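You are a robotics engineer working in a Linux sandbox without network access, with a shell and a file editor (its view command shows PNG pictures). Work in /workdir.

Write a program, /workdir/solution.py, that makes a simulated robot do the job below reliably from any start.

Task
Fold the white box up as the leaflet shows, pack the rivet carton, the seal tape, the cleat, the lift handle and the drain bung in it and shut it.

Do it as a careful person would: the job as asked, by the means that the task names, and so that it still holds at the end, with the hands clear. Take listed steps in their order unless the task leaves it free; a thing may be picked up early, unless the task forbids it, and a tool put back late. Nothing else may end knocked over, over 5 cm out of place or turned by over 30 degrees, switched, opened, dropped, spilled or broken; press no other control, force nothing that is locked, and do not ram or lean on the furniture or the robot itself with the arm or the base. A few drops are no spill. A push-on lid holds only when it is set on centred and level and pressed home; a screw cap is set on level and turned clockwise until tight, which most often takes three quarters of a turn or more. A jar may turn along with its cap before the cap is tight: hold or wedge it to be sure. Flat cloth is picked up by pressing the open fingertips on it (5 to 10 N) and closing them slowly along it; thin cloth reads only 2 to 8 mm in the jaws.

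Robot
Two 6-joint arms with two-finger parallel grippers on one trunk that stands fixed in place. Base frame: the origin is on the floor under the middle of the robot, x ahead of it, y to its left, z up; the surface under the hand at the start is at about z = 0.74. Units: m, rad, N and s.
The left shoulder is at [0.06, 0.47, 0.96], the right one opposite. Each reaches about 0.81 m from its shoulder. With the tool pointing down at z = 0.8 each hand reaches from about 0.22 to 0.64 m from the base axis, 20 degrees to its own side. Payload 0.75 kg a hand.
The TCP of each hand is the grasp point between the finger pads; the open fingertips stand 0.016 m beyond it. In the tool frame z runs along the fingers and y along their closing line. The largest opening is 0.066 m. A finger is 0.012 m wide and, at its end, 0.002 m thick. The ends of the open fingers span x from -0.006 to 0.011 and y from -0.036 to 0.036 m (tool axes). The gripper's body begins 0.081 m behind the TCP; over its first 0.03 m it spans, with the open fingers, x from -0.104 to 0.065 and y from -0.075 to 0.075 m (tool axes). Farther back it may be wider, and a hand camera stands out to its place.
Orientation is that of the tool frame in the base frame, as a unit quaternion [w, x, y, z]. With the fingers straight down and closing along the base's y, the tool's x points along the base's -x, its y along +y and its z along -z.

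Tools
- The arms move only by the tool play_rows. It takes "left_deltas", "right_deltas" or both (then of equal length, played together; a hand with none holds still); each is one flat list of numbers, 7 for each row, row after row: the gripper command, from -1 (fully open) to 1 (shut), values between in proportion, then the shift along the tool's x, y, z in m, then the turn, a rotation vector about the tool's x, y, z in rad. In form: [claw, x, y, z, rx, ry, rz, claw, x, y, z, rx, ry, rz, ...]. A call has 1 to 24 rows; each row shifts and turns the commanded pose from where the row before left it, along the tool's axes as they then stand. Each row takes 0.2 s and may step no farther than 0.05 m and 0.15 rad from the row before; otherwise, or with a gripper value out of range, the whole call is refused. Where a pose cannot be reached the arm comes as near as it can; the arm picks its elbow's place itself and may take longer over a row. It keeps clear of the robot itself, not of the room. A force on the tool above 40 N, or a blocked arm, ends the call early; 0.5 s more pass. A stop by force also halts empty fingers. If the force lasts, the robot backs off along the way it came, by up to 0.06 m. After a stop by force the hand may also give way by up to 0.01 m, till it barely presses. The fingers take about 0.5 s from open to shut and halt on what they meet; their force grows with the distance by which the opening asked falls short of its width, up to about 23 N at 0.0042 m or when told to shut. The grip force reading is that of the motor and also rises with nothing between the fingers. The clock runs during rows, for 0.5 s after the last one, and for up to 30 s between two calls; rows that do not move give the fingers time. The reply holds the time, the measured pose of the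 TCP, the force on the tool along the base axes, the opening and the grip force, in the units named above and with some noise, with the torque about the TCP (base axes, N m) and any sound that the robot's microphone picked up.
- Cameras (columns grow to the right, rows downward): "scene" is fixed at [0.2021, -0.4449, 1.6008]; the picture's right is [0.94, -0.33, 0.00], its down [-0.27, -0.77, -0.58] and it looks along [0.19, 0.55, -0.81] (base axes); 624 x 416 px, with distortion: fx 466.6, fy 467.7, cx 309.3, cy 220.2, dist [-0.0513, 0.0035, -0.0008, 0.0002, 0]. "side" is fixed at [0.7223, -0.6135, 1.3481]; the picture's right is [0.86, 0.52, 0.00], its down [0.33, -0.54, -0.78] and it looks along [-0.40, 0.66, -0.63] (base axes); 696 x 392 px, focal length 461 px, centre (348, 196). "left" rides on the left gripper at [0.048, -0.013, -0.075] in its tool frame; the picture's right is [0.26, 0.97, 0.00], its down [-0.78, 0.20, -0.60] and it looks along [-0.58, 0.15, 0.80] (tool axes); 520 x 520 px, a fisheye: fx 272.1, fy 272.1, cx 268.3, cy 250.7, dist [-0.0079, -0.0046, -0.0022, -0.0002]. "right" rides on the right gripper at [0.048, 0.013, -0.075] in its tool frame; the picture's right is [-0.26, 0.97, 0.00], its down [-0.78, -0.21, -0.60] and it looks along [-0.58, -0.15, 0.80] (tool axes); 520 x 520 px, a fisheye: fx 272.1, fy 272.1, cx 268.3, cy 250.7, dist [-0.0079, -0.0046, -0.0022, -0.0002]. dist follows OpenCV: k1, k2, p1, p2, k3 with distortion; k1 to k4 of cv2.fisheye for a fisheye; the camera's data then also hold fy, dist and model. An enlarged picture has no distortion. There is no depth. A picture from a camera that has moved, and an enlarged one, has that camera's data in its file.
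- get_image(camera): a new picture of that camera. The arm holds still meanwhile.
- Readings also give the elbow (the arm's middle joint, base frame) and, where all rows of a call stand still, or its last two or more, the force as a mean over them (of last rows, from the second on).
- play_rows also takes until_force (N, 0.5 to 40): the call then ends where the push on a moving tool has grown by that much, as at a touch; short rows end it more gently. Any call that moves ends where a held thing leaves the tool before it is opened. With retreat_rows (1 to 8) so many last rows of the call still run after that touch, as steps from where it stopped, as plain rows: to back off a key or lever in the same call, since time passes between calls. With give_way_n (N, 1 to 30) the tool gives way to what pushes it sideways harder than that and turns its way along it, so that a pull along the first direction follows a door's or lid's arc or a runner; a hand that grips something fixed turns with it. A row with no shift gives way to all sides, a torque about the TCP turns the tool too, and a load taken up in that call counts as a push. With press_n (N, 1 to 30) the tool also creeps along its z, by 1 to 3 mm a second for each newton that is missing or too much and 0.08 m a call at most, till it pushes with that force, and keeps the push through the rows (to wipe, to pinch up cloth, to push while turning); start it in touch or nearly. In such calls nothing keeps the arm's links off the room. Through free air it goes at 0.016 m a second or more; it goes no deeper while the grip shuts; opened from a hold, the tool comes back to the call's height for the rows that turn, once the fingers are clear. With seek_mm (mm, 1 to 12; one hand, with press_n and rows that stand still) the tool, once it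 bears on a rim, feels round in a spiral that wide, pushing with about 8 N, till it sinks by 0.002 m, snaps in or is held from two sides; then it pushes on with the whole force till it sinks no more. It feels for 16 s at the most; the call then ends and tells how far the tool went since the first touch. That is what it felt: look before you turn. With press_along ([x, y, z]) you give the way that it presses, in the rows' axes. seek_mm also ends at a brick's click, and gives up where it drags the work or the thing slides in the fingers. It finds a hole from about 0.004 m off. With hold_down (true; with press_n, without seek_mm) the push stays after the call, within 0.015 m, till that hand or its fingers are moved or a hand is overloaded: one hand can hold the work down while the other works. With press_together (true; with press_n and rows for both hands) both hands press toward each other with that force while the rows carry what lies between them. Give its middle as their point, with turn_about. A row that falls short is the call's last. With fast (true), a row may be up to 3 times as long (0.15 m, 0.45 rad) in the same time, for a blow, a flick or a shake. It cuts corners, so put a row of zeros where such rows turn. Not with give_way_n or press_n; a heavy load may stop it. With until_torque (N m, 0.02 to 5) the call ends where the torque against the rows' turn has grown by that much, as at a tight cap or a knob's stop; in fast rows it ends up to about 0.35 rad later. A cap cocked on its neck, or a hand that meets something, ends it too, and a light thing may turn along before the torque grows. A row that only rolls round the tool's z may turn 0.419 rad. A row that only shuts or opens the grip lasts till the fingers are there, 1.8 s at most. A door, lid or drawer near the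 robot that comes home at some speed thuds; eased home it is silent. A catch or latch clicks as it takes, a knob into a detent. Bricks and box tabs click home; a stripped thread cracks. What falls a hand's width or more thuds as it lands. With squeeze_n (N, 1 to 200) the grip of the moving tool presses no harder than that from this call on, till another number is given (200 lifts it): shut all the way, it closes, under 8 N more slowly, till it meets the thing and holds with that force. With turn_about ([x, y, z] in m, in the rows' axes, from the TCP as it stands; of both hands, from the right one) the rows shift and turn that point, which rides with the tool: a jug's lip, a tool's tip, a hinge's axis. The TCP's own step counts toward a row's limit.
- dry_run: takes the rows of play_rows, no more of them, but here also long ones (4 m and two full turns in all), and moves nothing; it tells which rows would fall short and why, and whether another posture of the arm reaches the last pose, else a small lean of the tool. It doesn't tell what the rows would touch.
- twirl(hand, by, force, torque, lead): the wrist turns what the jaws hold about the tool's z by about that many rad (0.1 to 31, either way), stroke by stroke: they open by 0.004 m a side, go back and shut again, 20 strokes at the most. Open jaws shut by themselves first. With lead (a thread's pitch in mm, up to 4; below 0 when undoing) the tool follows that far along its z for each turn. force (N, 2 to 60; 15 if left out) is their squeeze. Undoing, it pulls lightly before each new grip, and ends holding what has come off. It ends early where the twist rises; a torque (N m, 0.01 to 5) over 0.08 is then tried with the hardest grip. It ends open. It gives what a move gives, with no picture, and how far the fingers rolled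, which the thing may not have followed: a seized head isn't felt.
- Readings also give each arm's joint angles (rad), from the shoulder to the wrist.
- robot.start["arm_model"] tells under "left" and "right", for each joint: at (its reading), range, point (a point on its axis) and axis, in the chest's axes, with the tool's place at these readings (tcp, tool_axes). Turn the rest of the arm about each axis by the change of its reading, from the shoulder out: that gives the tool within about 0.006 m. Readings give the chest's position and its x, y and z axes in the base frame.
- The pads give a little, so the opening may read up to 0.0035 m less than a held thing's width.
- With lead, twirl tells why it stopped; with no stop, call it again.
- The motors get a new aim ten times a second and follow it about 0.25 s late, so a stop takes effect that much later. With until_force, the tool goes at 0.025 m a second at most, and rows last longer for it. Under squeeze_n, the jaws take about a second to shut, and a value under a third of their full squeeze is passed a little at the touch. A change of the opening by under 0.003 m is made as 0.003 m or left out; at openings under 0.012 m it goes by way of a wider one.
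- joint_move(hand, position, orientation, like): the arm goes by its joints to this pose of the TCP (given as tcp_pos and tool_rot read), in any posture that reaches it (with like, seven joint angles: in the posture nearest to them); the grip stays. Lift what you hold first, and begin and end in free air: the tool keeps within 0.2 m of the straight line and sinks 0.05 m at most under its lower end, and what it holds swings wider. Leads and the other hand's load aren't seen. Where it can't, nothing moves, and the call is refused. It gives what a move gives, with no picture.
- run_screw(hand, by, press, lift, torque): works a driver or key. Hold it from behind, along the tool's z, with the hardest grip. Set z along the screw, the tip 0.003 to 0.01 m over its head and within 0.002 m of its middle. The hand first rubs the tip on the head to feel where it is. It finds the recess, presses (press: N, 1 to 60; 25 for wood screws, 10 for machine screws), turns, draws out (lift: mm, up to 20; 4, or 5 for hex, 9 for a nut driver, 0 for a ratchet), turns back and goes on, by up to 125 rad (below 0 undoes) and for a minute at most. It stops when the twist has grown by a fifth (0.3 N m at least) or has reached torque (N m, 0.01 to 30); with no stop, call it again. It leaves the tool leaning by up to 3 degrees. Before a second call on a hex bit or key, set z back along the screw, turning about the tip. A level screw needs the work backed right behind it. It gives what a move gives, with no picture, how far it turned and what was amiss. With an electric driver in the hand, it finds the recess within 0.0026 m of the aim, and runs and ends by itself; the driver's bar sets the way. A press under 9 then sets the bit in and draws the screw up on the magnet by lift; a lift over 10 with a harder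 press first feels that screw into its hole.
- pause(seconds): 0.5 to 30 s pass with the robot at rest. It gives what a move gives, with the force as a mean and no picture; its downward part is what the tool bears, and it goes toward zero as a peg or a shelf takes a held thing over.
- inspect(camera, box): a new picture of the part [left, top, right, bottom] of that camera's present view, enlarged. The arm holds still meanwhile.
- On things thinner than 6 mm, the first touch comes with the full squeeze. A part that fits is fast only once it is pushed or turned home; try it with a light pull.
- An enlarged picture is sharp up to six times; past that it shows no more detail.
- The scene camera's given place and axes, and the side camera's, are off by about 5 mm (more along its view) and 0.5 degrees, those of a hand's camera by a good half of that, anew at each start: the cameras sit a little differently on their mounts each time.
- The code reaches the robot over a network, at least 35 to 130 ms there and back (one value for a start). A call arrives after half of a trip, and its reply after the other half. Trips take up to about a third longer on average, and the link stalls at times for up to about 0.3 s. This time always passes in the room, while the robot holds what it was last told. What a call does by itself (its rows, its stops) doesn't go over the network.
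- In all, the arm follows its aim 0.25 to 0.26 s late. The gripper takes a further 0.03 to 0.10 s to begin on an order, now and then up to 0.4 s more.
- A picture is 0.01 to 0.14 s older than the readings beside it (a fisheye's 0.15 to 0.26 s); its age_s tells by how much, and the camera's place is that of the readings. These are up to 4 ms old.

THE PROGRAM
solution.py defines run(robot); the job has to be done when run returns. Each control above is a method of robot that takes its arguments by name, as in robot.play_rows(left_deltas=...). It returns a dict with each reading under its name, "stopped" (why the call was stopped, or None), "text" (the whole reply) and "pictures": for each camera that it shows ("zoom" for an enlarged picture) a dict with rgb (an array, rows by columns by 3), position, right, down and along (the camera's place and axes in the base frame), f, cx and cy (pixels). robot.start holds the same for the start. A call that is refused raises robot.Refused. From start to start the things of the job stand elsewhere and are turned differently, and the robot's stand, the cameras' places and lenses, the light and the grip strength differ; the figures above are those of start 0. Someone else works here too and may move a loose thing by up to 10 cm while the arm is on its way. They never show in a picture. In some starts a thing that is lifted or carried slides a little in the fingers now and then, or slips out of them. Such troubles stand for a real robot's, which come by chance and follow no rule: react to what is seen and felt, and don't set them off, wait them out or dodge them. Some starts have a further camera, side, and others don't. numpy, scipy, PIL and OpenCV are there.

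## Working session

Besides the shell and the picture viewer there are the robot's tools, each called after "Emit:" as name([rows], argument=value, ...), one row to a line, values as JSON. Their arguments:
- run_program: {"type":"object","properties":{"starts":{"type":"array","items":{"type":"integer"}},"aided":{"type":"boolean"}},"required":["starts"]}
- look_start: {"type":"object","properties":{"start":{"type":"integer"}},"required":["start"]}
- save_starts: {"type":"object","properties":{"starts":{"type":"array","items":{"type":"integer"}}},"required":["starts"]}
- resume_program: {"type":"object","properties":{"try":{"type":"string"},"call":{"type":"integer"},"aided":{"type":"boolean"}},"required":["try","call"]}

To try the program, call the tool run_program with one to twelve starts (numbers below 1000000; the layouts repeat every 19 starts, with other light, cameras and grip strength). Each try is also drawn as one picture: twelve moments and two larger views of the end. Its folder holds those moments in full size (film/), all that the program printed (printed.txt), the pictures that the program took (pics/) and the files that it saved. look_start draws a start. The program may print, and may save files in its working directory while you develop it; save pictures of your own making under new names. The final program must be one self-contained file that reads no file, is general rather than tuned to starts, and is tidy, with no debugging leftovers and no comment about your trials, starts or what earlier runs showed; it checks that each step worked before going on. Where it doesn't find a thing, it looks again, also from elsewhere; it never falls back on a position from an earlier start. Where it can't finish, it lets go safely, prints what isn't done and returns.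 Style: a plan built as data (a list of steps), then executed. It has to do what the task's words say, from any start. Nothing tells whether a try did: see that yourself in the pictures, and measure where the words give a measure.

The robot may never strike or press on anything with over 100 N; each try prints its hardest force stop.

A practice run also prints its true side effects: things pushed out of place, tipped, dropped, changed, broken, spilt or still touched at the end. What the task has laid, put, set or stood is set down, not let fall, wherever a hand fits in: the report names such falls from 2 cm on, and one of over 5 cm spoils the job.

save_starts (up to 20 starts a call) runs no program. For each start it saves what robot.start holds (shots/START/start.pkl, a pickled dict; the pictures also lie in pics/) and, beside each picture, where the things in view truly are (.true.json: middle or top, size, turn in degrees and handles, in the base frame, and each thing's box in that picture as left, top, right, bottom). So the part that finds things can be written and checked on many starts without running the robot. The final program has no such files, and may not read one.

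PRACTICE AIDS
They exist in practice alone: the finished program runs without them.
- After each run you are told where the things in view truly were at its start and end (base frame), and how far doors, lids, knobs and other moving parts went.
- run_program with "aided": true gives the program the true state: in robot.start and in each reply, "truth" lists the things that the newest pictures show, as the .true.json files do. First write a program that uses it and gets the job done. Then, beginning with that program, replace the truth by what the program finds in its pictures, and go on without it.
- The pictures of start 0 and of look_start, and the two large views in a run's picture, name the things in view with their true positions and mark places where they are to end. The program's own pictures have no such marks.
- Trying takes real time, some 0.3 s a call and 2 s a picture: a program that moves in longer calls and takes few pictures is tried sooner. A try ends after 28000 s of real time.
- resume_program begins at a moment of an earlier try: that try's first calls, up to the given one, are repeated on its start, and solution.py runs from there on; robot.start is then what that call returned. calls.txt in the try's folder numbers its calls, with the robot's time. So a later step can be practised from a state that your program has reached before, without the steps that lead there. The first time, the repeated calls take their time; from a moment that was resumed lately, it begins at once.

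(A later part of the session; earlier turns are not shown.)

View /workdir/pics/a.png

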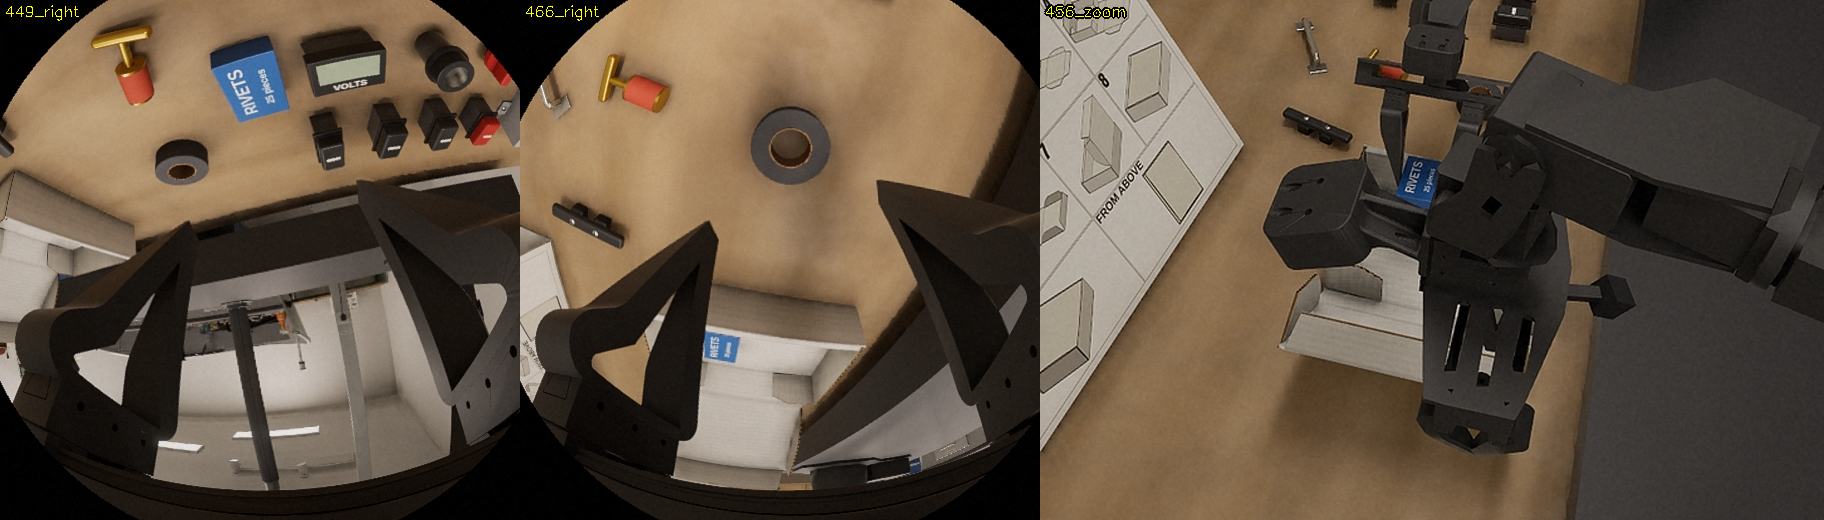

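```bash
cd /workdir && sed -n 577,604p solution.py; sed -n 1007,1026p solution.py; python3 - <<'EOF'
s=open('/tmp/g1.py').read()
s=s.replace("    return j,L\n","    if not hasattr(j.rig.cal,'fingers'): j.rig.cal.fingers=RIG0.cal.fingers\n    return j,L\n").replace("import re\n","import re\nRIG0=rig\n")
open('/tmp/g1.py','w').write(s)
EOF
python3 /tmp/g1.py | grep -v "^{"
```

```text
class Calibration:
    """How the arms and the cameras truly stand, from sightings of the flat blank."""
    ARM = np.array([0.006] * 3 + [0.04] * 3 + [0.005] * 3 + [0.006] * 3 + [0.0004] * 3 + [0.003] * 3)
    FIXED = np.array([0.006] * 3 + [0.008] * 3)

    def __init__(self, start):
        self.mount = {h: inv(read_pose(start, h)) @ Camera(start["pictures"][h]).t for h in HANDS}
        self.x = {name: np.zeros(18 if name in HANDS else 6) for name in start["pictures"]}
        self.fingers = {h: np.eye(4) for h in HANDS}
        self.sightings, self.places = [], []

    def footing(self, hand):
        x, pivot = self.x[hand], np.array([0.3, 0.15 * SIDE[hand], 0.85])
        r = rotm(x[9:12])
        return pose(x[6:9] + pivot - r @ pivot, r)

    def tool(self, hand, q):
        return self.footing(hand) @ fk(hand, q + self.x[hand][:6]) @ self.fingers[hand]

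    def joints(self, hand, tool):
        return ik(hand, inv(self.footing(hand)) @ tool @ inv(self.fingers[hand])) - self.x[hand][:6]

    def camera(self, name, q, given):
        if name in HANDS:
            x = self.x[name]
            return self.footing(name) @ fk(name, q + x[:6]) @ pose(x[12:15], rotm(x[15:])) @ self.mount[name]
        return nudged(given, self.x[name])

    def joints_for(self, hand, goal):
        return self.cal.joints(hand, pose(goal.p, goal.r) @ inv(TIP))

    def rooms(self, **goals):
        arms = {h: (self.joints_for(h, g), OPEN if g.gap is None else g.gap) for h, g in goals.items()}
        out = rooms(self.ground, arms)
        for h, goal in goals.items():
            if out[h + " joints"] < -0.015:
                out[h + " joints"] -= np.linalg.norm((self.cal.tool(h, arms[h][0]) @ TIP)[:3, 3] - goal.p)
        return out

    def room(self, **paths):
        """The least spare room while the hands go through these goals together."""
        paths = {h: p if isinstance(p, list) else [p] for h, p in paths.items()}
        for h, path in paths.items():
            if np.abs(np.diff([self.joints_for(h, g) for g in path], axis=0)).max(initial=0) > 3:
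                return -0.05
        return min(min(self.rooms(**{h: p[min(k, len(p) - 1)] for h, p in paths.items()}).values())
                   for k in range(max(map(len, paths.values()))))

direct [(np.float64(-0.0), ('right', (180, -32, 0))), (np.float64(-1.3), ('right', (0, 32, 0))), (np.float64(-1.7), ('right', (0, 24, 0))), (np.float64(-1.9), ('right', (180, -24, 0))), (np.float64(-2.6), ('right', (0, 16, 0))), (np.float64(-3.6), ('right', (0, -16, 0)))]
all [(3.0, ('right', (90, 0, 0))), (3.0, ('right', (270, 0, 0))), (3.0, ('right', (90, -8, 0))), (3.0, ('right', (90, 8, 0))), (3.0, ('right', (270, -8, 0))), (3.0, ('right', (270, 8, 0))), (3.0, ('right', (90, -16, 0))), (3.0, ('right', (90, 16, 0))), (3.0, ('right', (270, -16, 0))), (3.0, ('right', (270, 16, 0))), (3.0, ('right', (90, -24, 0))), (3.0, ('right', (90, 24, 0))), (3.0, ('right', (270, -24, 0))), (3.0, ('right', (270, 24, 0)))]
direct [(np.float64(0.2), ('right', (180, -32, 0))), (np.float64(-0.6), ('right', (180, -24, 0))), (np.float64(-1.1), ('right', (0, 32, 0))), (np.float64(-1.5), ('right', (0, 24, 0))), (np.float64(-1.8), ('right', (180, -16, 0))), (np.float64(-2.4), ('right', (0, 16, 0)))]
all [(3.0, ('right', (90, 0, 0))), (3.0, ('right', (270, 0, 0))), (3.0, ('right', (90, -8, 0))), (3.0, ('right', (90, 8, 0))), (3.0, ('right', (270, -8, 0))), (3.0, ('right', (270, 8, 0))), (3.0, ('right', (90, -16, 0))), (3.0, ('right', (90, 16, 0))), (3.0, ('right', (270, -16, 0))), (3.0, ('right', (270, 16, 0))), (3.0, ('right', (90, -24, 0))), (3.0, ('right', (90, 24, 0))), (3.0, ('right', (270, -24, 0))), (3.0, ('right', (270, 24, 0)))]
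```

View /workdir/pics/a.png

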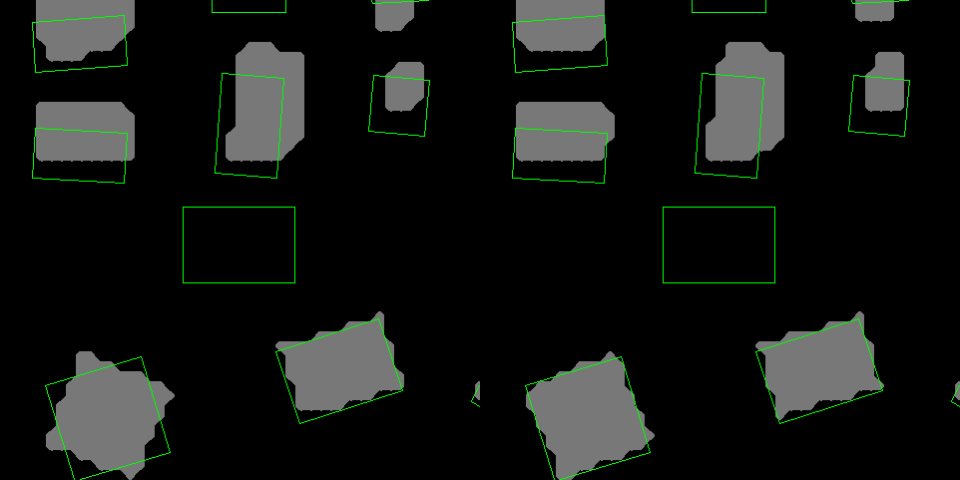

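```bash
cd /workdir && nproc && cat > /tmp/g2.py <<'EOF'
__name__='x'
exec(open('/tmp/g1.py').read())
import sys
def dense(a,b):
    c=np.array([(r[i], r[k], r[4]) for r in (a, b) for i, k in ((0, 2), (1, 2), (1, 3), (0, 3))]) / 1000
    out=[]
    for s in np.linspace(0,1,25):
        q=c[:4]*(1-s)+c[4:]*s; out.append(along_edges(q,[(k,(k+1)%4) for k in range(4)],0.004))
    return np.vstack(out)
DF=dense((-3, 9, 0, 2.5, 16), (-24, 22, 2, 26, -45))
def true_room(goal,T):
    t=pose(goal.p,goal.r)@inv(TIP); f=DF+[0,goal.gap/2,0]; p=np.vstack([f,f*[1,-1,1]])@t[:3,:3].T+t[:3,3]; b=np.c_[p,np.zeros(len(p))]
    return min((off_block(b,pose(x['centre'],rz(np.radians(x['yaw']))),[0,0,0],np.array(x['size'])/2),x['name']) for x in T)
run=sys.argv[1]
j,L=at_step(run,'bring the tray'); rig=j.rig; T={}
for e in L.values():
    for t in e.get('truth') or []:
        if e['n']<60 and 'white' not in t['name'] and t['name'] not in j.things and t['size'][2]<0.1: T[(t['name'],round(t['centre'][1],2))]=t
F0=rig.ground.fixed.copy(); small=np.abs(F0-0.038)<1e-5
F1=np.maximum(F0,np.float32(0.038)*ndimage.binary_dilation(small,iterations=2)).astype(np.float32)
out=[]
for name in list(j.things):
    th=j.things[name]; res=[]
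    if th.t is not None:
      for F in (F0,F1):
        rig.ground.fixed=F; rig.ground.mark(j.loose_things(but=th))
        try:
            P=Packer(rig,j.box,th); hand,grip,place=P.plan(); tr=true_room(grasp(th,th.t,*grip),T.values())
            res.append((hand[0],tuple(np.round(grip,3).tolist()),'box' if in_tray(j.box,place) else 'spot',round(1000*P.room(hand,grip,th.t)),round(1000*tr[0])))
        except Trouble as e: res.append(('TROUBLE',str(e),'',0,0))
      if res[0][:3]!=res[1][:3] or min(r[4] for r in res)<8: out.append(f'{name.split()[-1]}: '+' -> '.join(' '.join(map(str,r)) for r in res))
    del j.things[name]
if out: print(int(run.split('start')[1])%19,run[:3],' | '.join(out))
EOF
L=$(for d in runs/09[4-9]* runs/1[012]*; do if [ -f $d/out.txt ] && grep -q "snap.*pack the drain" $d/out.txt && grep -q "snap.*bring the tray" $d/out.txt && grep -q "snap.*find the blank" $d/out.txt; then echo ${d#runs/}; fi; done); echo "$L" > /tmp/runs.txt; time (cat /tmp/runs.txt | OMP_NUM_THREADS=1 OPENBLAS_NUM_THREADS=1 xargs -P 6 -n 1 python3 /tmp/g2.py 2>&1 | sort -n | cut -c1-330)
```

```text
2
3 094 carton: r (180, -32, 0) box 0 -7 -> r (90, 0, 0) spot 13 16
3 099 carton: r (180, -32, 0) box 0 -7 -> r (90, 0, 0) spot 11 16
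real	3m11.001s
user	5m59.559s
sys	0m3.190s
```

```bash
cd /workdir && wc -l /tmp/runs.txt && cat > /tmp/g3.py <<'EOF'
__name__='x'
exec(open('/tmp/g1.py').read())
seen={}
for run in open('/tmp/runs.txt').read().split(): seen[int(run.split('start')[1])%19]=run
print(sorted(seen)); ims=[]
for k in sorted(seen):
    j,L=at_step(seen[k],'find the blank'); F=j.rig.ground.fixed; small=np.abs(F-0.038)<1e-5; wide=(F>0)&~small
    att=ndimage.binary_propagation(wide,mask=F>0)&small
    im=np.zeros(F.shape+(3,),np.uint8); im[wide]=110; im[small]=(0,200,0); im[att]=(0,0,255)
    for t in j.loose_things(): im[j.rig.ground.under(t,0)]=(255,120,0)
    im=cv2.resize(im[20:240,90:210],None,fx=2,fy=2,interpolation=cv2.INTER_NEAREST); cv2.putText(im,str(k),(4,430),0,0.7,(0,255,255),2); im[:,-1]=255; ims.append(im)
sheet(ims,400,7)
EOF
python3 /tmp/g3.py
```

```text
48 /tmp/runs.txt
[0, 1, 2, 3, 4, 5, 6, 7, 8, 9, 10, 11, 12, 13, 14, 15, 16, 17, 18]
```

View /workdir/pics/a.png

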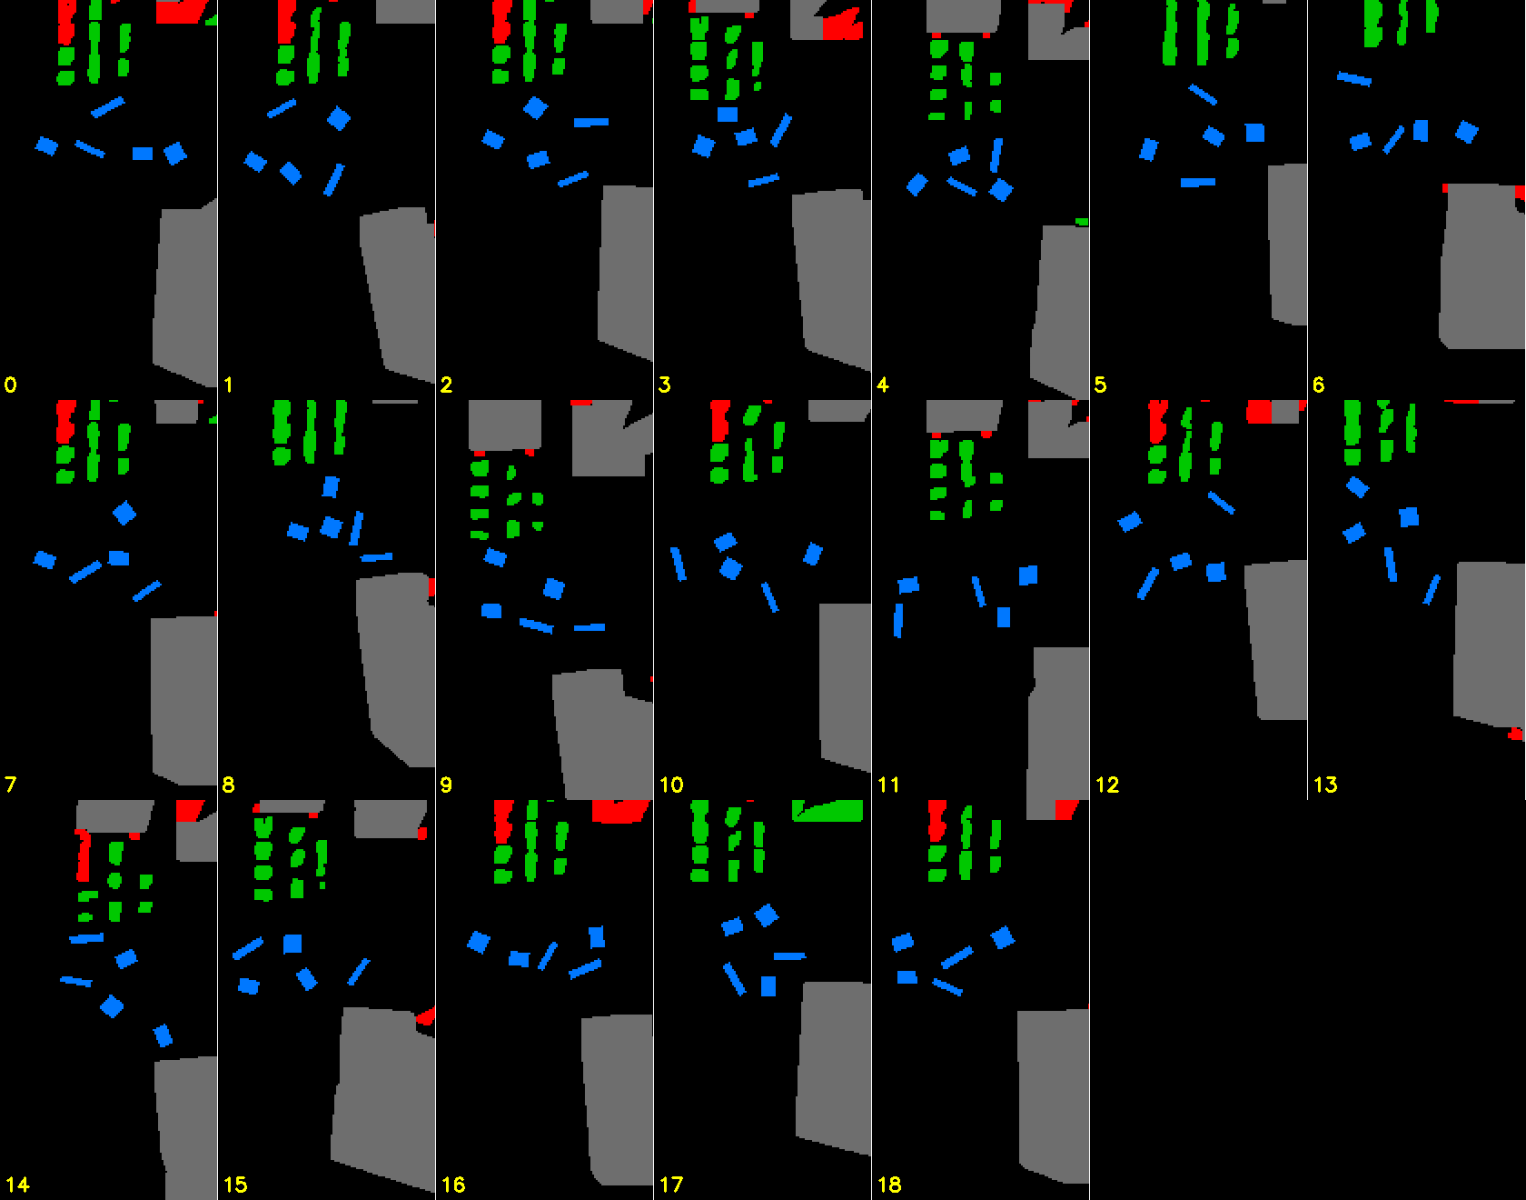

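```bash
cd /workdir && python3 - <<'EOF'
exec(open('dev/ed.py').read())
ed('body','''        """Note what else stands on the table. What is wide counts as rising away from the robot, like a leaflet's stand."""
''','''        """Note what else stands on the table. What is wide counts as rising away from the robot, like a leaflet's stand;
        what is small gets a margin, as its top may overhang its foot."""
''','''        self.fixed = np.where(wide, np.minimum(1.4 * self.CELL * np.cumsum(wide, 1), 0.27),
                              0.038 * ndimage.binary_opening(~free & ~wide, np.ones((3, 3)))).astype(np.float32)
''','''        small = ndimage.binary_dilation(ndimage.binary_opening(~free & ~wide, np.ones((3, 3))), iterations=2)
        self.fixed = np.where(wide, np.minimum(1.4 * self.CELL * np.cumsum(wide, 1), 0.27), 0.038 * small).astype(np.float32)
''')
EOF
python3 dev/final.py; diff solution.py /tmp/solution_130.py; cp solution.py /tmp/solution_132.py
python3 dev/mont.py 4 330 $(for s in 358 359 360 361 362 363 364 365 366 367; do ls runs/131_start$s/pics/*_zoom.png | tail -1; done) $(ls runs/131_start367/pics/*_right.png | tail -1) $(ls runs/130_start353/pics/*_right.png | tail -1)
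```

```text
undefined set()
unused []
2215 lines; longest 133
727,728c727
<         """Note what else stands on the table. What is wide counts as rising away from the robot, like a leaflet's stand;
<         what is small gets a margin, as its top may overhang its foot."""
---
>         """Note what else stands on the table. What is wide counts as rising away from the robot, like a leaflet's stand."""
739,740c738,739
<         small = ndimage.binary_dilation(ndimage.binary_opening(~free & ~wide, np.ones((3, 3))), iterations=2)
<         self.fixed = np.where(wide, np.minimum(1.4 * self.CELL * np.cumsum(wide, 1), 0.27), 0.038 * small).astype(np.float32)
---
>         self.fixed = np.where(wide, np.minimum(1.4 * self.CELL * np.cumsum(wide, 1), 0.27),
>                               0.038 * ndimage.binary_opening(~free & ~wide, np.ones((3, 3)))).astype(np.float32)
```

View /workdir/pics/a.png

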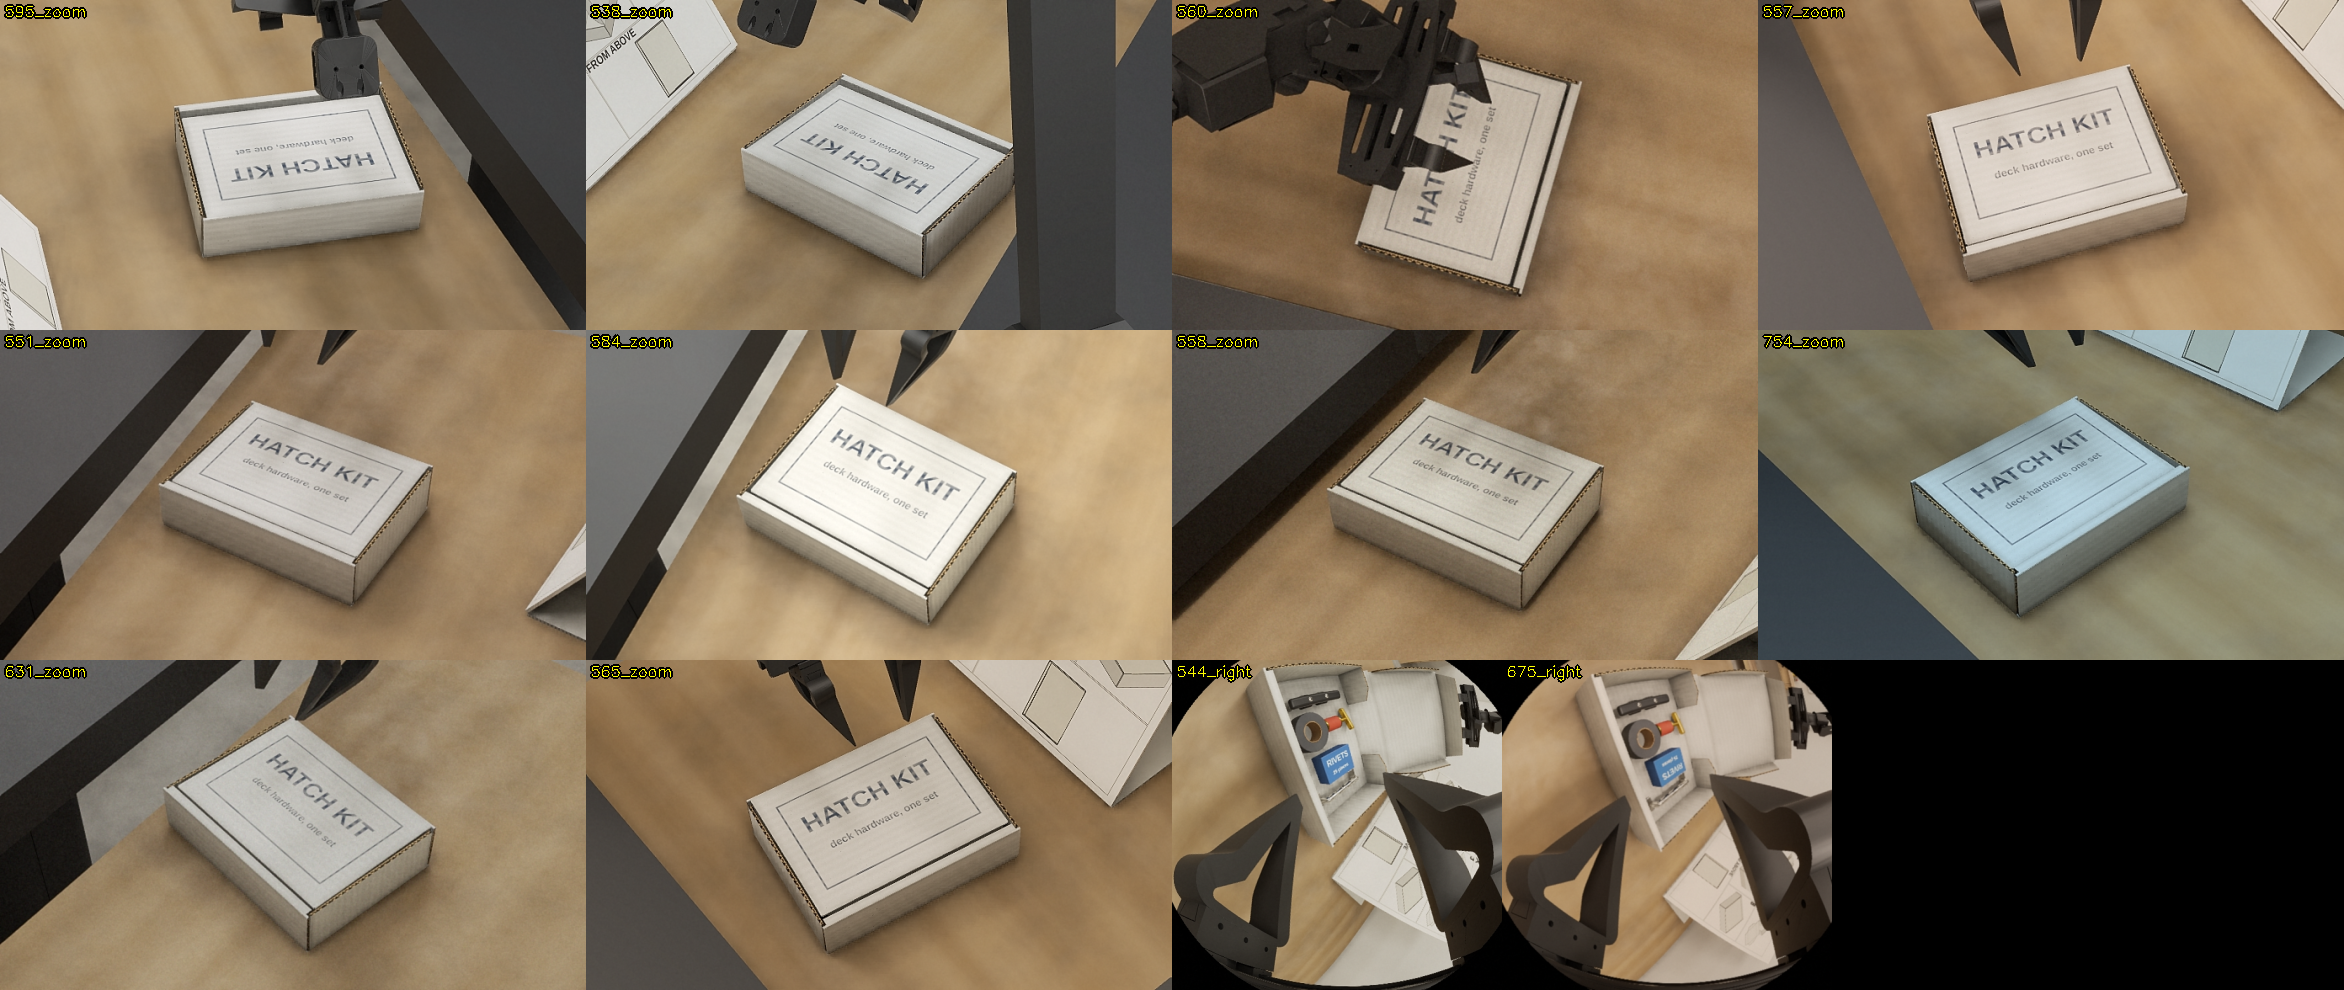

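Emit:
run_program(starts=[364,383,402])

```text
start 364: the program ran to its end; ended at 960 s after 527 calls; force stops 0; side effects: none; picture: runs/132_start364/film.png
truly, at the start (base frame, m): white box middle [0.336, 0.142, 0.741], turned 24.0 degrees; rivet carton middle [0.4, -0.235, 0.75], turned 0.0 degrees; white box inside top [0.335, 0.144, 0.743], turned 24.0 degrees; seal tape middle [0.334, -0.148, 0.749], turned 163.0 degrees; cleat middle [0.498, -0.054, 0.749], turned -15.0 degrees; lift handle middle [0.548, -0.193, 0.75], turned 118.0 degrees; drain bung middle [0.45, -0.172, 0.75], turned -18.0 degrees; lamp rocker middle [0.32, -0.28, 0.759], turned -87.0 degrees; voltmeter middle [0.405, -0.295, 0.754], turned -86.0 degrees; white box front wall middle [0.378, 0.05, 0.741], turned to -0.0 degrees (shut 90.0, open 0.0); lamp rocker middle [0.32, -0.336, 0.759], turned -94.0 degrees; white box wall top middle [0.389, 0.025, 0.741], turned to -0.0 degrees (shut 90.0, open 0.0); cube relay middle [0.48, -0.305, 0.758], turned -85.0 degrees; white box inner wall middle [0.401, 0.0, 0.741], turned to -0.0 degrees (shut 90.0, open 0.0); white box left side middle [0.221, 0.09, 0.741], turned to 0.0 degrees (shut 90.0, open 0.0); white box left front ear middle [0.264, -0.003, 0.741], turned to -0.0 degrees (shut 90.0, open 0.0)
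truly, at the end (base frame, m): white box middle [0.333, 0.075, 0.741], turned -3.0 degrees; rivet carton middle [0.365, 0.075, 0.753], turned -91.0 degrees; white box inside top [0.333, 0.077, 0.743], turned -3.0 degrees; seal tape middle [0.313, 0.052, 0.752], turned 132.0 degrees; cleat middle [0.27, 0.075, 0.752], turned 90.0 degrees; lift handle middle [0.402, 0.072, 0.753], turned -93.0 degrees; drain bung middle [0.311, 0.106, 0.753], turned 87.0 degrees; lamp rocker middle [0.32, -0.392, 0.759], turned -88.0 degrees; horn rocker middle [0.32, -0.448, 0.759], turned -92.0 degrees; lamp rocker middle [0.32, -0.336, 0.759], turned -94.0 degrees; lamp rocker middle [0.32, -0.28, 0.759], turned -87.0 degrees; power outlet barrel middle [0.405, -0.37, 0.76], turned -90.0 degrees; main switch grip middle [0.405, -0.438, 0.756], turned -96.0 degrees; voltmeter middle [0.405, -0.295, 0.754], turned -86.0 degrees; cube relay middle [0.48, -0.371, 0.758], turned -93.0 degrees; cube relay middle [0.48, -0.305, 0.758], turned -85.0 degrees
truly, parts that move: white box front wall turns from 90 (shut) to 0 (open) degrees: -0 at the start, -3.1 to 90.6 on the way, 89.4 at the end; white box wall top turns from 90 (shut) to 0 (open) degrees: -0 at the start, -0.1 to 97.3 on the way, 88.5 at the end; white box inner wall turns from 90 (shut) to 0 (open) degrees: -0 at the start, -0 to 109.9 on the way, 90.6 at the end; white box left side turns from 90 (shut) to 0 (open) degrees: 0 at the start, 0 to 146.5 on the way, 89.7 at the end; white box left front ear turns from 90 (shut) to 0 (open) degrees: -0 at the start, -23.2 to 153.3 on the way, 89.6 at the end; white box lid flap turns from 90 (shut) to 0 (open) degrees: 0 at the start, -10.5 to 117.1 on the way, 85.5 at the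 end; white box lid turns from 90 (shut) to 0 (open) degrees: 0 at the start, -6.9 to 94.2 on the way, 94.2 at the end; white box back wall turns from 90 (shut) to 0 (open) degrees: -0 at the start, -1 to 90.5 on the way, 87.5 at the end
Done: find the blank and the things
Done: fold the far side up
Done: fold the near side up
Done: fold the near back ear in
Done: fold the far back ear in
Done: fold the far front ear in
Done: fold the near front ear in
Done: raise the front wall
Done: roll the inner wall over
Done: press the tabs home
Done: lift the lid off the table
Done: fold the far wing
Done: crease the far wing
Done: fold the near wing
Done: crease the near wing
Done: fold the flap
Done: bring the tray near the things
Done: pack the rivet carton
Done: pack the seal tape
Done: pack the cleat
Done: pack the lift handle
Done: pack the drain bung
Done: shut the lid
Done: take the hands away

start 383: the program ran to its end; ended at 915 s after 499 calls; force stops 0; side effects: none; picture: runs/132_start383/film.png
truly, at the start (base frame, m): white box middle [0.336, 0.142, 0.741], turned 24.0 degrees; rivet carton middle [0.4, -0.235, 0.75], turned 0.0 degrees; white box inside top [0.336, 0.144, 0.743], turned 24.0 degrees; seal tape middle [0.334, -0.148, 0.749], turned 163.0 degrees; cleat middle [0.498, -0.054, 0.749], turned -15.0 degrees; lift handle middle [0.548, -0.193, 0.75], turned 118.0 degrees; drain bung middle [0.45, -0.172, 0.75], turned -18.0 degrees; lamp rocker middle [0.32, -0.28, 0.759], turned -87.0 degrees; white box front wall middle [0.378, 0.05, 0.741], turned to -0.0 degrees (shut 90.0, open 0.0); white box wall top middle [0.389, 0.025, 0.741], turned to -0.0 degrees (shut 90.0, open 0.0); white box inner wall middle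 [0.401, 0.0, 0.741], turned to -0.0 degrees (shut 90.0, open 0.0); voltmeter middle [0.405, -0.295, 0.754], turned -86.0 degrees; white box left side middle [0.221, 0.09, 0.741], turned to 0.0 degrees (shut 90.0, open 0.0); white box left front ear middle [0.264, -0.003, 0.741], turned to -0.0 degrees (shut 90.0, open 0.0); lamp rocker middle [0.32, -0.336, 0.759], turned -94.0 degrees; white box back wall middle [0.295, 0.235, 0.741], turned to -0.0 degrees (shut 90.0, open 0.0)
truly, at the end (base frame, m): white box middle [0.326, 0.076, 0.741], turned -1.0 degrees; rivet carton middle [0.356, 0.076, 0.753], turned -91.0 degrees; white box inside top [0.326, 0.078, 0.743], turned -1.0 degrees; seal tape middle [0.308, 0.051, 0.752], turned 42.0 degrees; cleat middle [0.262, 0.077, 0.752], turned 90.0 degrees; lift handle middle [0.391, 0.074, 0.753], turned 89.0 degrees; drain bung middle [0.304, 0.109, 0.753], turned 89.0 degrees; lamp rocker middle [0.32, -0.392, 0.759], turned -88.0 degrees; horn rocker middle [0.32, -0.448, 0.759], turned -92.0 degrees; lamp rocker middle [0.32, -0.336, 0.759], turned -94.0 degrees; lamp rocker middle [0.32, -0.28, 0.759], turned -87.0 degrees; power outlet barrel middle [0.405, -0.37, 0.76], turned -90.0 degrees; main switch grip middle [0.405, -0.438, 0.756], turned -96.0 degrees; voltmeter middle [0.405, -0.295, 0.754], turned -86.0 degrees; cube relay middle [0.48, -0.371, 0.758], turned -93.0 degrees; cube relay middle [0.48, -0.305, 0.758], turned -85.0 degrees
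truly, parts that move: white box front wall turns from 90 (shut) to 0 (open) degrees: -0 at the start, -2.2 to 90.5 on the way, 89.4 at the end; white box wall top turns from 90 (shut) to 0 (open) degrees: -0 at the start, -0.1 to 97.3 on the way, 89.1 at the end; white box inner wall turns from 90 (shut) to 0 (open) degrees: -0 at the start, -0 to 109.6 on the way, 90 at the end; white box left side turns from 90 (shut) to 0 (open) degrees: 0 at the start, 0 to 148.5 on the way, 89.7 at the end; white box left front ear turns from 90 (shut) to 0 (open) degrees: -0 at the start, -27.9 to 152.7 on the way, 89.6 at the end; white box back wall turns from 90 (shut) to 0 (open) degrees: -0 at the start, -1 to 90.5 on the way, 87.5 at the end; white box lid flap turns from 90 (shut) to 0 (open) degrees: 0 at the start, -11 to 117.1 on the way, 85.9 at the end; white box lid turns from 90 (shut) to 0 (open) degrees: 0 at the start, -5.2 to 93.8 on the way, 93.8 at the end
Done: find the blank and the things
Done: fold the far side up
Done: fold the near side up
Done: fold the near back ear in
Done: fold the far back ear in
Done: fold the far front ear in
Done: fold the near front ear in
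Done: raise the front wall
Done: roll the inner wall over
Done: press the tabs home
Done: lift the lid off the table
Done: fold the far wing
Done: crease the far wing
Done: fold the near wing
Done: crease the near wing
Done: fold the flap
Done: bring the tray near the things
Done: pack the rivet carton
Done: pack the seal tape
Done: pack the cleat
Done: pack the lift handle
Done: pack the drain bung
Done: shut the lid
Done: take the hands away

start 402: the program ran to its end; ended at 934 s after 514 calls; force stops 0; side effects: none; picture: runs/132_start402/film.png
truly, at the start (base frame, m): white box middle [0.336, 0.142, 0.741], turned 24.0 degrees; rivet carton middle [0.4, -0.235, 0.75], turned 0.0 degrees; white box inside top [0.336, 0.144, 0.743], turned 24.0 degrees; seal tape middle [0.334, -0.148, 0.749], turned 163.0 degrees; cleat middle [0.498, -0.054, 0.749], turned -15.0 degrees; lift handle middle [0.548, -0.193, 0.75], turned 118.0 degrees; drain bung middle [0.45, -0.172, 0.75], turned -18.0 degrees; white box front wall middle [0.378, 0.05, 0.741], turned to -0.0 degrees (shut 90.0, open 0.0); white box wall top middle [0.389, 0.025, 0.741], turned to -0.0 degrees (shut 90.0, open 0.0); white box inner wall middle [0.401, 0.0, 0.741], turned to -0.0 degrees (shut 90.0, open 0.0); white box left front ear middle [0.264, -0.003, 0.741], turned to -0.0 degrees (shut 90.0, open 0.0); white box left side middle [0.221, 0.09, 0.741], turned to 0.0 degrees (shut 90.0, open 0.0); white box right front ear middle [0.493, 0.101, 0.741], turned to -0.0 degrees (shut 90.0, open 0.0); lamp rocker middle [0.32, -0.28, 0.759], turned -87.0 degrees; white box right side middle [0.451, 0.194, 0.741], turned to 0.0 degrees (shut 90.0, open 0.0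); white box back wall middle [0.295, 0.235, 0.741], turned to -0.0 degrees (shut 90.0, open 0.0)
truly, at the end (base frame, m): white box middle [0.326, 0.073, 0.741], turned -1.0 degrees; rivet carton middle [0.357, 0.073, 0.753], turned -91.0 degrees; white box inside top [0.326, 0.074, 0.743], turned -1.0 degrees; seal tape middle [0.308, 0.05, 0.752], turned 50.0 degrees; cleat middle [0.263, 0.079, 0.752], turned 89.0 degrees; lift handle middle [0.394, 0.075, 0.753], turned 90.0 degrees; drain bung middle [0.304, 0.108, 0.753], turned 89.0 degrees; lamp rocker middle [0.32, -0.392, 0.759], turned -88.0 degrees; horn rocker middle [0.32, -0.448, 0.759], turned -92.0 degrees; lamp rocker middle [0.32, -0.336, 0.759], turned -94.0 degrees; lamp rocker middle [0.32, -0.28, 0.759], turned -87.0 degrees; power outlet barrel middle [0.405, -0.37, 0.76], turned -90.0 degrees; main switch grip middle [0.405, -0.438, 0.756], turned -96.0 degrees; voltmeter middle [0.405, -0.295, 0.754], turned -86.0 degrees; cube relay middle [0.48, -0.371, 0.758], turned -93.0 degrees; cube relay middle [0.48, -0.305, 0.758], turned -85.0 degrees
truly, parts that move: white box front wall turns from 90 (shut) to 0 (open) degrees: -0 at the start, -3.8 to 90.6 on the way, 89.4 at the end; white box wall top turns from 90 (shut) to 0 (open) degrees: -0 at the start, -0.1 to 97.3 on the way, 89.2 at the end; white box inner wall turns from 90 (shut) to 0 (open) degrees: -0 at the start, -0 to 109.8 on the way, 90 at the end; white box left front ear turns from 90 (shut) to 0 (open) degrees: -0 at the start, -27 to 152.9 on the way, 89.6 at the end; white box left side turns from 90 (shut) to 0 (open) degrees: 0 at the start, 0 to 147.9 on the way, 89.7 at the end; white box right front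 ear turns from 90 (shut) to 0 (open) degrees: -0 at the start, -39.3 to 153 on the way, 89.6 at the end; white box right side turns from 90 (shut) to 0 (open) degrees: 0 at the start, 0 to 151.7 on the way, 89.9 at the end; white box back wall turns from 90 (shut) to 0 (open) degrees: -0 at the start, -1 to 90.5 on the way, 87.5 at the end
Done: find the blank and the things
Done: fold the far side up
Done: fold the near side up
Done: fold the near back ear in
Done: fold the far back ear in
Done: fold the far front ear in
Done: fold the near front ear in
Done: raise the front wall
Done: roll the inner wall over
Done: press the tabs home
Done: lift the lid off the table
Done: fold the far wing
Done: crease the far wing
Done: fold the near wing
Done: crease the near wing
Done: fold the flap
Done: bring the tray near the things
Done: pack the rivet carton
Done: pack the seal tape
Done: pack the cleat
Done: pack the lift handle
Done: pack the drain bung
Done: shut the lid
Done: take the hands away
```

Emit:
run_program(starts=[368,369,370,371,372,373,374,375,376,378,381,384])

```text
start 368: the program ran to its end; ended at 905 s after 505 calls; force stops 0; side effects: none; picture: runs/133_start368/film.png
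truly, at the start (base frame, m): white box middle [0.354, 0.163, 0.741], turned 20.0 degrees; rivet carton middle [0.525, -0.121, 0.75], turned 4.0 degrees; white box inside top [0.353, 0.165, 0.743], turned 20.0 degrees; seal tape middle [0.54, -0.244, 0.749], turned -53.0 degrees; cleat middle [0.602, -0.03, 0.749], turned 145.0 degrees; lift handle middle [0.435, -0.082, 0.75], turned -31.0 degrees; drain bung middle [0.323, -0.115, 0.75], turned 19.0 degrees; white box left side middle [0.235, 0.121, 0.741], turned to 0.0 degrees (shut 90.0, open 0.0); white box front wall middle [0.388, 0.068, 0.741], turned to -0.0 degrees (shut 90.0, open 0.0); white box back wall middle [0.32, 0.259, 0.741], turned to -0.0 degrees (shut 90.0, open 0.0); white box wall top middle [0.397, 0.042, 0.741], turned to -0.0 degrees (shut 90.0, open 0.0); white box left front ear middle [0.269, 0.025, 0.741], turned to -0.0 degrees (shut 90.0, open 0.0); white box left back ear middle [0.201, 0.216, 0.741], turned to 0.0 degrees (shut 90.0, open 0.0); white box inner wall middle [0.406, 0.016, 0.741], turned to -0.0 degrees (shut 90.0, open 0.0); white box right side middle [0.472, 0.206, 0.741], turned to 0.0 degrees (shut 90.0, open 0.0); white box right front ear middle [0.507, 0.109, 0.741], turned to -0.0 degrees (shut 90.0, open 0.0)
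truly, at the end (base frame, m): white box middle [0.328, 0.063, 0.741], turned 4.0 degrees; rivet carton middle [0.358, 0.063, 0.753], turned 95.0 degrees; white box inside top [0.327, 0.065, 0.743], turned 4.0 degrees; seal tape middle [0.311, 0.04, 0.752], turned -178.0 degrees; cleat middle [0.263, 0.054, 0.752], turned -87.0 degrees; lift handle middle [0.395, 0.066, 0.753], turned -87.0 degrees; drain bung middle [0.304, 0.093, 0.753], turned 94.0 degrees; lamp rocker middle [0.37, -0.386, 0.759], turned -94.0 degrees; lamp rocker middle [0.37, -0.442, 0.759], turned -88.0 degrees; lamp rocker middle [0.37, -0.33, 0.759], turned -87.0 degrees; horn rocker middle [0.37, -0.498, 0.759], turned -92.0 degrees; power outlet barrel middle [0.455, -0.42, 0.76], turned -90.0 degrees; voltmeter middle [0.455, -0.345, 0.754], turned -86.0 degrees; main switch grip middle [0.455, -0.488, 0.756], turned -96.0 degrees; cube relay middle [0.53, -0.421, 0.758], turned -93.0 degrees; cube relay middle [0.53, -0.355, 0.758], turned -85.0 degrees
truly, parts that move: white box left side turns from 90 (shut) to 0 (open) degrees: 0 at the start, 0 to 147.2 on the way, 89 at the end; white box front wall turns from 90 (shut) to 0 (open) degrees: -0 at the start, -2.7 to 90.5 on the way, 89.4 at the end; white box back wall turns from 90 (shut) to 0 (open) degrees: -0 at the start, -1 to 90.5 on the way, 87.5 at the end; white box wall top turns from 90 (shut) to 0 (open) degrees: -0 at the start, -0.1 to 97.3 on the way, 87.4 at the end; white box left front ear turns from 90 (shut) to 0 (open) degrees: -0 at the start, -24.9 to 153.2 on the way, 89.6 at the end; white box left back ear turns from 90 (shut) to 0 (open) degrees: 0 at the start, -25.2 to 155.3 on the way, 86.5 at the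 end; white box inner wall turns from 90 (shut) to 0 (open) degrees: -0 at the start, -0 to 111.5 on the way, 91.7 at the end; white box right side turns from 90 (shut) to 0 (open) degrees: 0 at the start, 0 to 151.5 on the way, 89.9 at the end
Done: find the blank and the things
Done: fold the far side up
Done: fold the near side up
Done: fold the near back ear in
Done: fold the far back ear in
Done: fold the far front ear in
Done: fold the near front ear in
Done: raise the front wall
Done: roll the inner wall over
Done: press the tabs home
Done: lift the lid off the table
Done: fold the far wing
Done: crease the far wing
Done: fold the near wing
Done: crease the near wing
Done: fold the flap
Done: bring the tray near the things
Done: pack the rivet carton
Done: pack the seal tape
Done: pack the cleat
Done: pack the lift handle
Done: pack the drain bung
Done: shut the lid
Done: take the hands away

start 369: the program ran to its end; ended at 973 s after 549 calls; force stops 0; side effects: none; picture: runs/133_start369/film.png
truly, at the start (base frame, m): white box middle [0.414, 0.066, 0.741], turned -7.0 degrees; rivet carton middle [0.511, -0.313, 0.75], turned 100.0 degrees; white box inside top [0.415, 0.068, 0.743], turned -7.0 degrees; seal tape middle [0.511, -0.202, 0.749], turned 89.0 degrees; cleat middle [0.635, -0.118, 0.749], turned 175.0 degrees; lift handle middle [0.582, -0.198, 0.75], turned 102.0 degrees; drain bung middle [0.419, -0.19, 0.75], turned 17.0 degrees; white box left side middle [0.289, 0.081, 0.741], turned to 0.0 degrees (shut 90.0, open 0.0); white box left back ear middle [0.301, 0.181, 0.741], turned to 0.0 degrees (shut 90.0, open 0.0); white box back wall middle [0.426, 0.167, 0.741], turned to -0.0 degrees (shut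 90.0, open 0.0); white box left front ear middle [0.277, -0.021, 0.741], turned to -0.0 degrees (shut 90.0, open 0.0); lamp rocker middle [0.37, -0.38, 0.759], turned -87.0 degrees; white box front wall middle [0.402, -0.035, 0.741], turned to -0.0 degrees (shut 90.0, open 0.0); white box inner wall middle [0.396, -0.089, 0.741], turned to -0.0 degrees (shut 90.0, open 0.0); white box left lid wing middle [0.323, 0.279, 0.741], turned to 0.0 degrees (shut 90.0, open 0.0); white box wall top middle [0.399, -0.062, 0.741], turned to -0.0 degrees (shut 90.0, open 0.0)
truly, at the end (base frame, m): white box middle [0.347, 0.084, 0.741], turned -10.0 degrees; rivet carton middle [0.377, 0.077, 0.753], turned 79.0 degrees; white box inside top [0.348, 0.086, 0.743], turned -10.0 degrees; seal tape middle [0.326, 0.066, 0.752], turned 160.0 degrees; cleat middle [0.283, 0.092, 0.752], turned -99.0 degrees; lift handle middle [0.414, 0.076, 0.753], turned 79.0 degrees; drain bung middle [0.329, 0.118, 0.753], turned 80.0 degrees; lamp rocker middle [0.37, -0.38, 0.759], turned -87.0 degrees; lamp rocker middle [0.37, -0.436, 0.759], turned -94.0 degrees; lamp rocker middle [0.37, -0.492, 0.759], turned -88.0 degrees; horn rocker middle [0.37, -0.548, 0.759], turned -92.0 degrees; voltmeter middle [0.455, -0.395, 0.754], turned -86.0 degrees; power outlet barrel middle [0.455, -0.47, 0.76], turned -90.0 degrees; main switch grip middle [0.455, -0.538, 0.756], turned -96.0 degrees; cube relay middle [0.53, -0.405, 0.758], turned -85.0 degrees; white box left back ear middle [0.287, 0.17, 0.766], turned to 89.4 degrees (shut 90.0, open 0.0)
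truly, parts that move: white box left side turns from 90 (shut) to 0 (open) degrees: 0 at the start, 0 to 147.2 on the way, 89 at the end; white box left back ear turns from 90 (shut) to 0 (open) degrees: 0 at the start, -25.3 to 155 on the way, 89.4 at the end; white box back wall turns from 90 (shut) to 0 (open) degrees: -0 at the start, -1.1 to 90.5 on the way, 87.5 at the end; white box left front ear turns from 90 (shut) to 0 (open) degrees: -0 at the start, -25 to 154.5 on the way, 89.6 at the end; white box front wall turns from 90 (shut) to 0 (open) degrees: -0 at the start, -0.9 to 90.6 on the way, 89.4 at the end; white box inner wall turns from 90 (shut) to 0 (open) degrees: -0 at the start, -0 to 110.4 on the way, 92.2 at the end; white box left lid wing turns from 90 (shut) to 0 (open) degrees: 0 at the start, 0 to 166.5 on the way, 94.7 at the end; white box wall top turns from 90 (shut) to 0 (open) degrees: -0 at the start, -0.1 to 97.3 on the way, 86.9 at the end
Done: find the blank and the things
Done: fold the far side up
Done: fold the near side up
Done: fold the near back ear in
Done: fold the far back ear in
Done: fold the far front ear in
Done: fold the near front ear in
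Done: raise the front wall
Done: roll the inner wall over
Done: press the tabs home
Done: lift the lid off the table
Done: fold the far wing
Done: crease the far wing
Done: fold the near wing
Done: crease the near wing
Done: fold the flap
Done: bring the tray near the things
Done: pack the rivet carton
Done: pack the seal tape
Done: pack the cleat
Done: pack the lift handle
Done: pack the drain bung
Done: shut the lid
Done: take the hands away

start 370: the program ran to its end; ended at 1256 s after 731 calls; force stops 0; side effects: none; picture: runs/133_start370/film.png
truly, at the start (base frame, m): white box middle [0.275, 0.279, 0.741], turned -27.0 degrees; rivet carton middle [0.364, -0.12, 0.75], turned 20.0 degrees; white box inside top [0.276, 0.28, 0.743], turned -27.0 degrees; seal tape middle [0.525, -0.033, 0.749], turned 166.0 degrees; cleat middle [0.623, 0.073, 0.749], turned -3.0 degrees; lift handle middle [0.476, 0.068, 0.75], turned 15.0 degrees; drain bung middle [0.353, 0.027, 0.75], turned 4.0 degrees; lamp rocker middle [0.32, -0.18, 0.759], turned -87.0 degrees; voltmeter middle [0.405, -0.195, 0.754], turned -86.0 degrees; lamp rocker middle [0.32, -0.236, 0.759], turned -94.0 degrees; cube relay middle [0.48, -0.205, 0.758], turned -85.0 degrees; white box right back ear middle [0.433, 0.312, 0.741], turned to 0.0 degrees (shut 90.0, open 0.0); white box back wall middle [0.321, 0.369, 0.741], turned to -0.0 degrees (shut 90.0, open 0.0); white box right side middle [0.388, 0.222, 0.741], turned to 0.0 degrees (shut 90.0, open 0.0); power outlet barrel middle [0.405, -0.27, 0.76], turned -90.0 degrees; lamp rocker middle [0.32, -0.292, 0.759], turned -88.0 degrees
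truly, at the end (base frame, m): white box middle [0.34, 0.197, 0.741], turned 13.0 degrees; rivet carton middle [0.368, 0.204, 0.753], turned -76.0 degrees; white box inside top [0.339, 0.199, 0.743], turned 13.0 degrees; seal tape middle [0.323, 0.164, 0.752], turned -121.0 degrees; cleat middle [0.277, 0.177, 0.752], turned 102.0 degrees; lift handle middle [0.405, 0.218, 0.753], turned 104.0 degrees; drain bung middle [0.311, 0.223, 0.753], turned 101.0 degrees; horn rocker middle [0.32, -0.348, 0.759], turned -92.0 degrees; lamp rocker middle [0.32, -0.292, 0.759], turned -88.0 degrees; main switch grip middle [0.405, -0.338, 0.756], turned -96.0 degrees; lamp rocker middle [0.32, -0.236, 0.759], turned -94.0 degrees; white box back wall middle [0.323, 0.273, 0.766], turned to 87.5 degrees (shut 90.0, open 0.0); white box left back ear middle [0.251, 0.252, 0.766], turned to 89.4 degrees (shut 90.0, open 0.0); power outlet barrel middle [0.405, -0.27, 0.76], turned -90.0 degrees; white box right back ear middle [0.396, 0.285, 0.766], turned to 89.4 degrees (shut 90.0, open 0.0); white box lid middle [0.338, 0.204, 0.788], turned to 94.2 degrees (shut 90.0, open 0.0)
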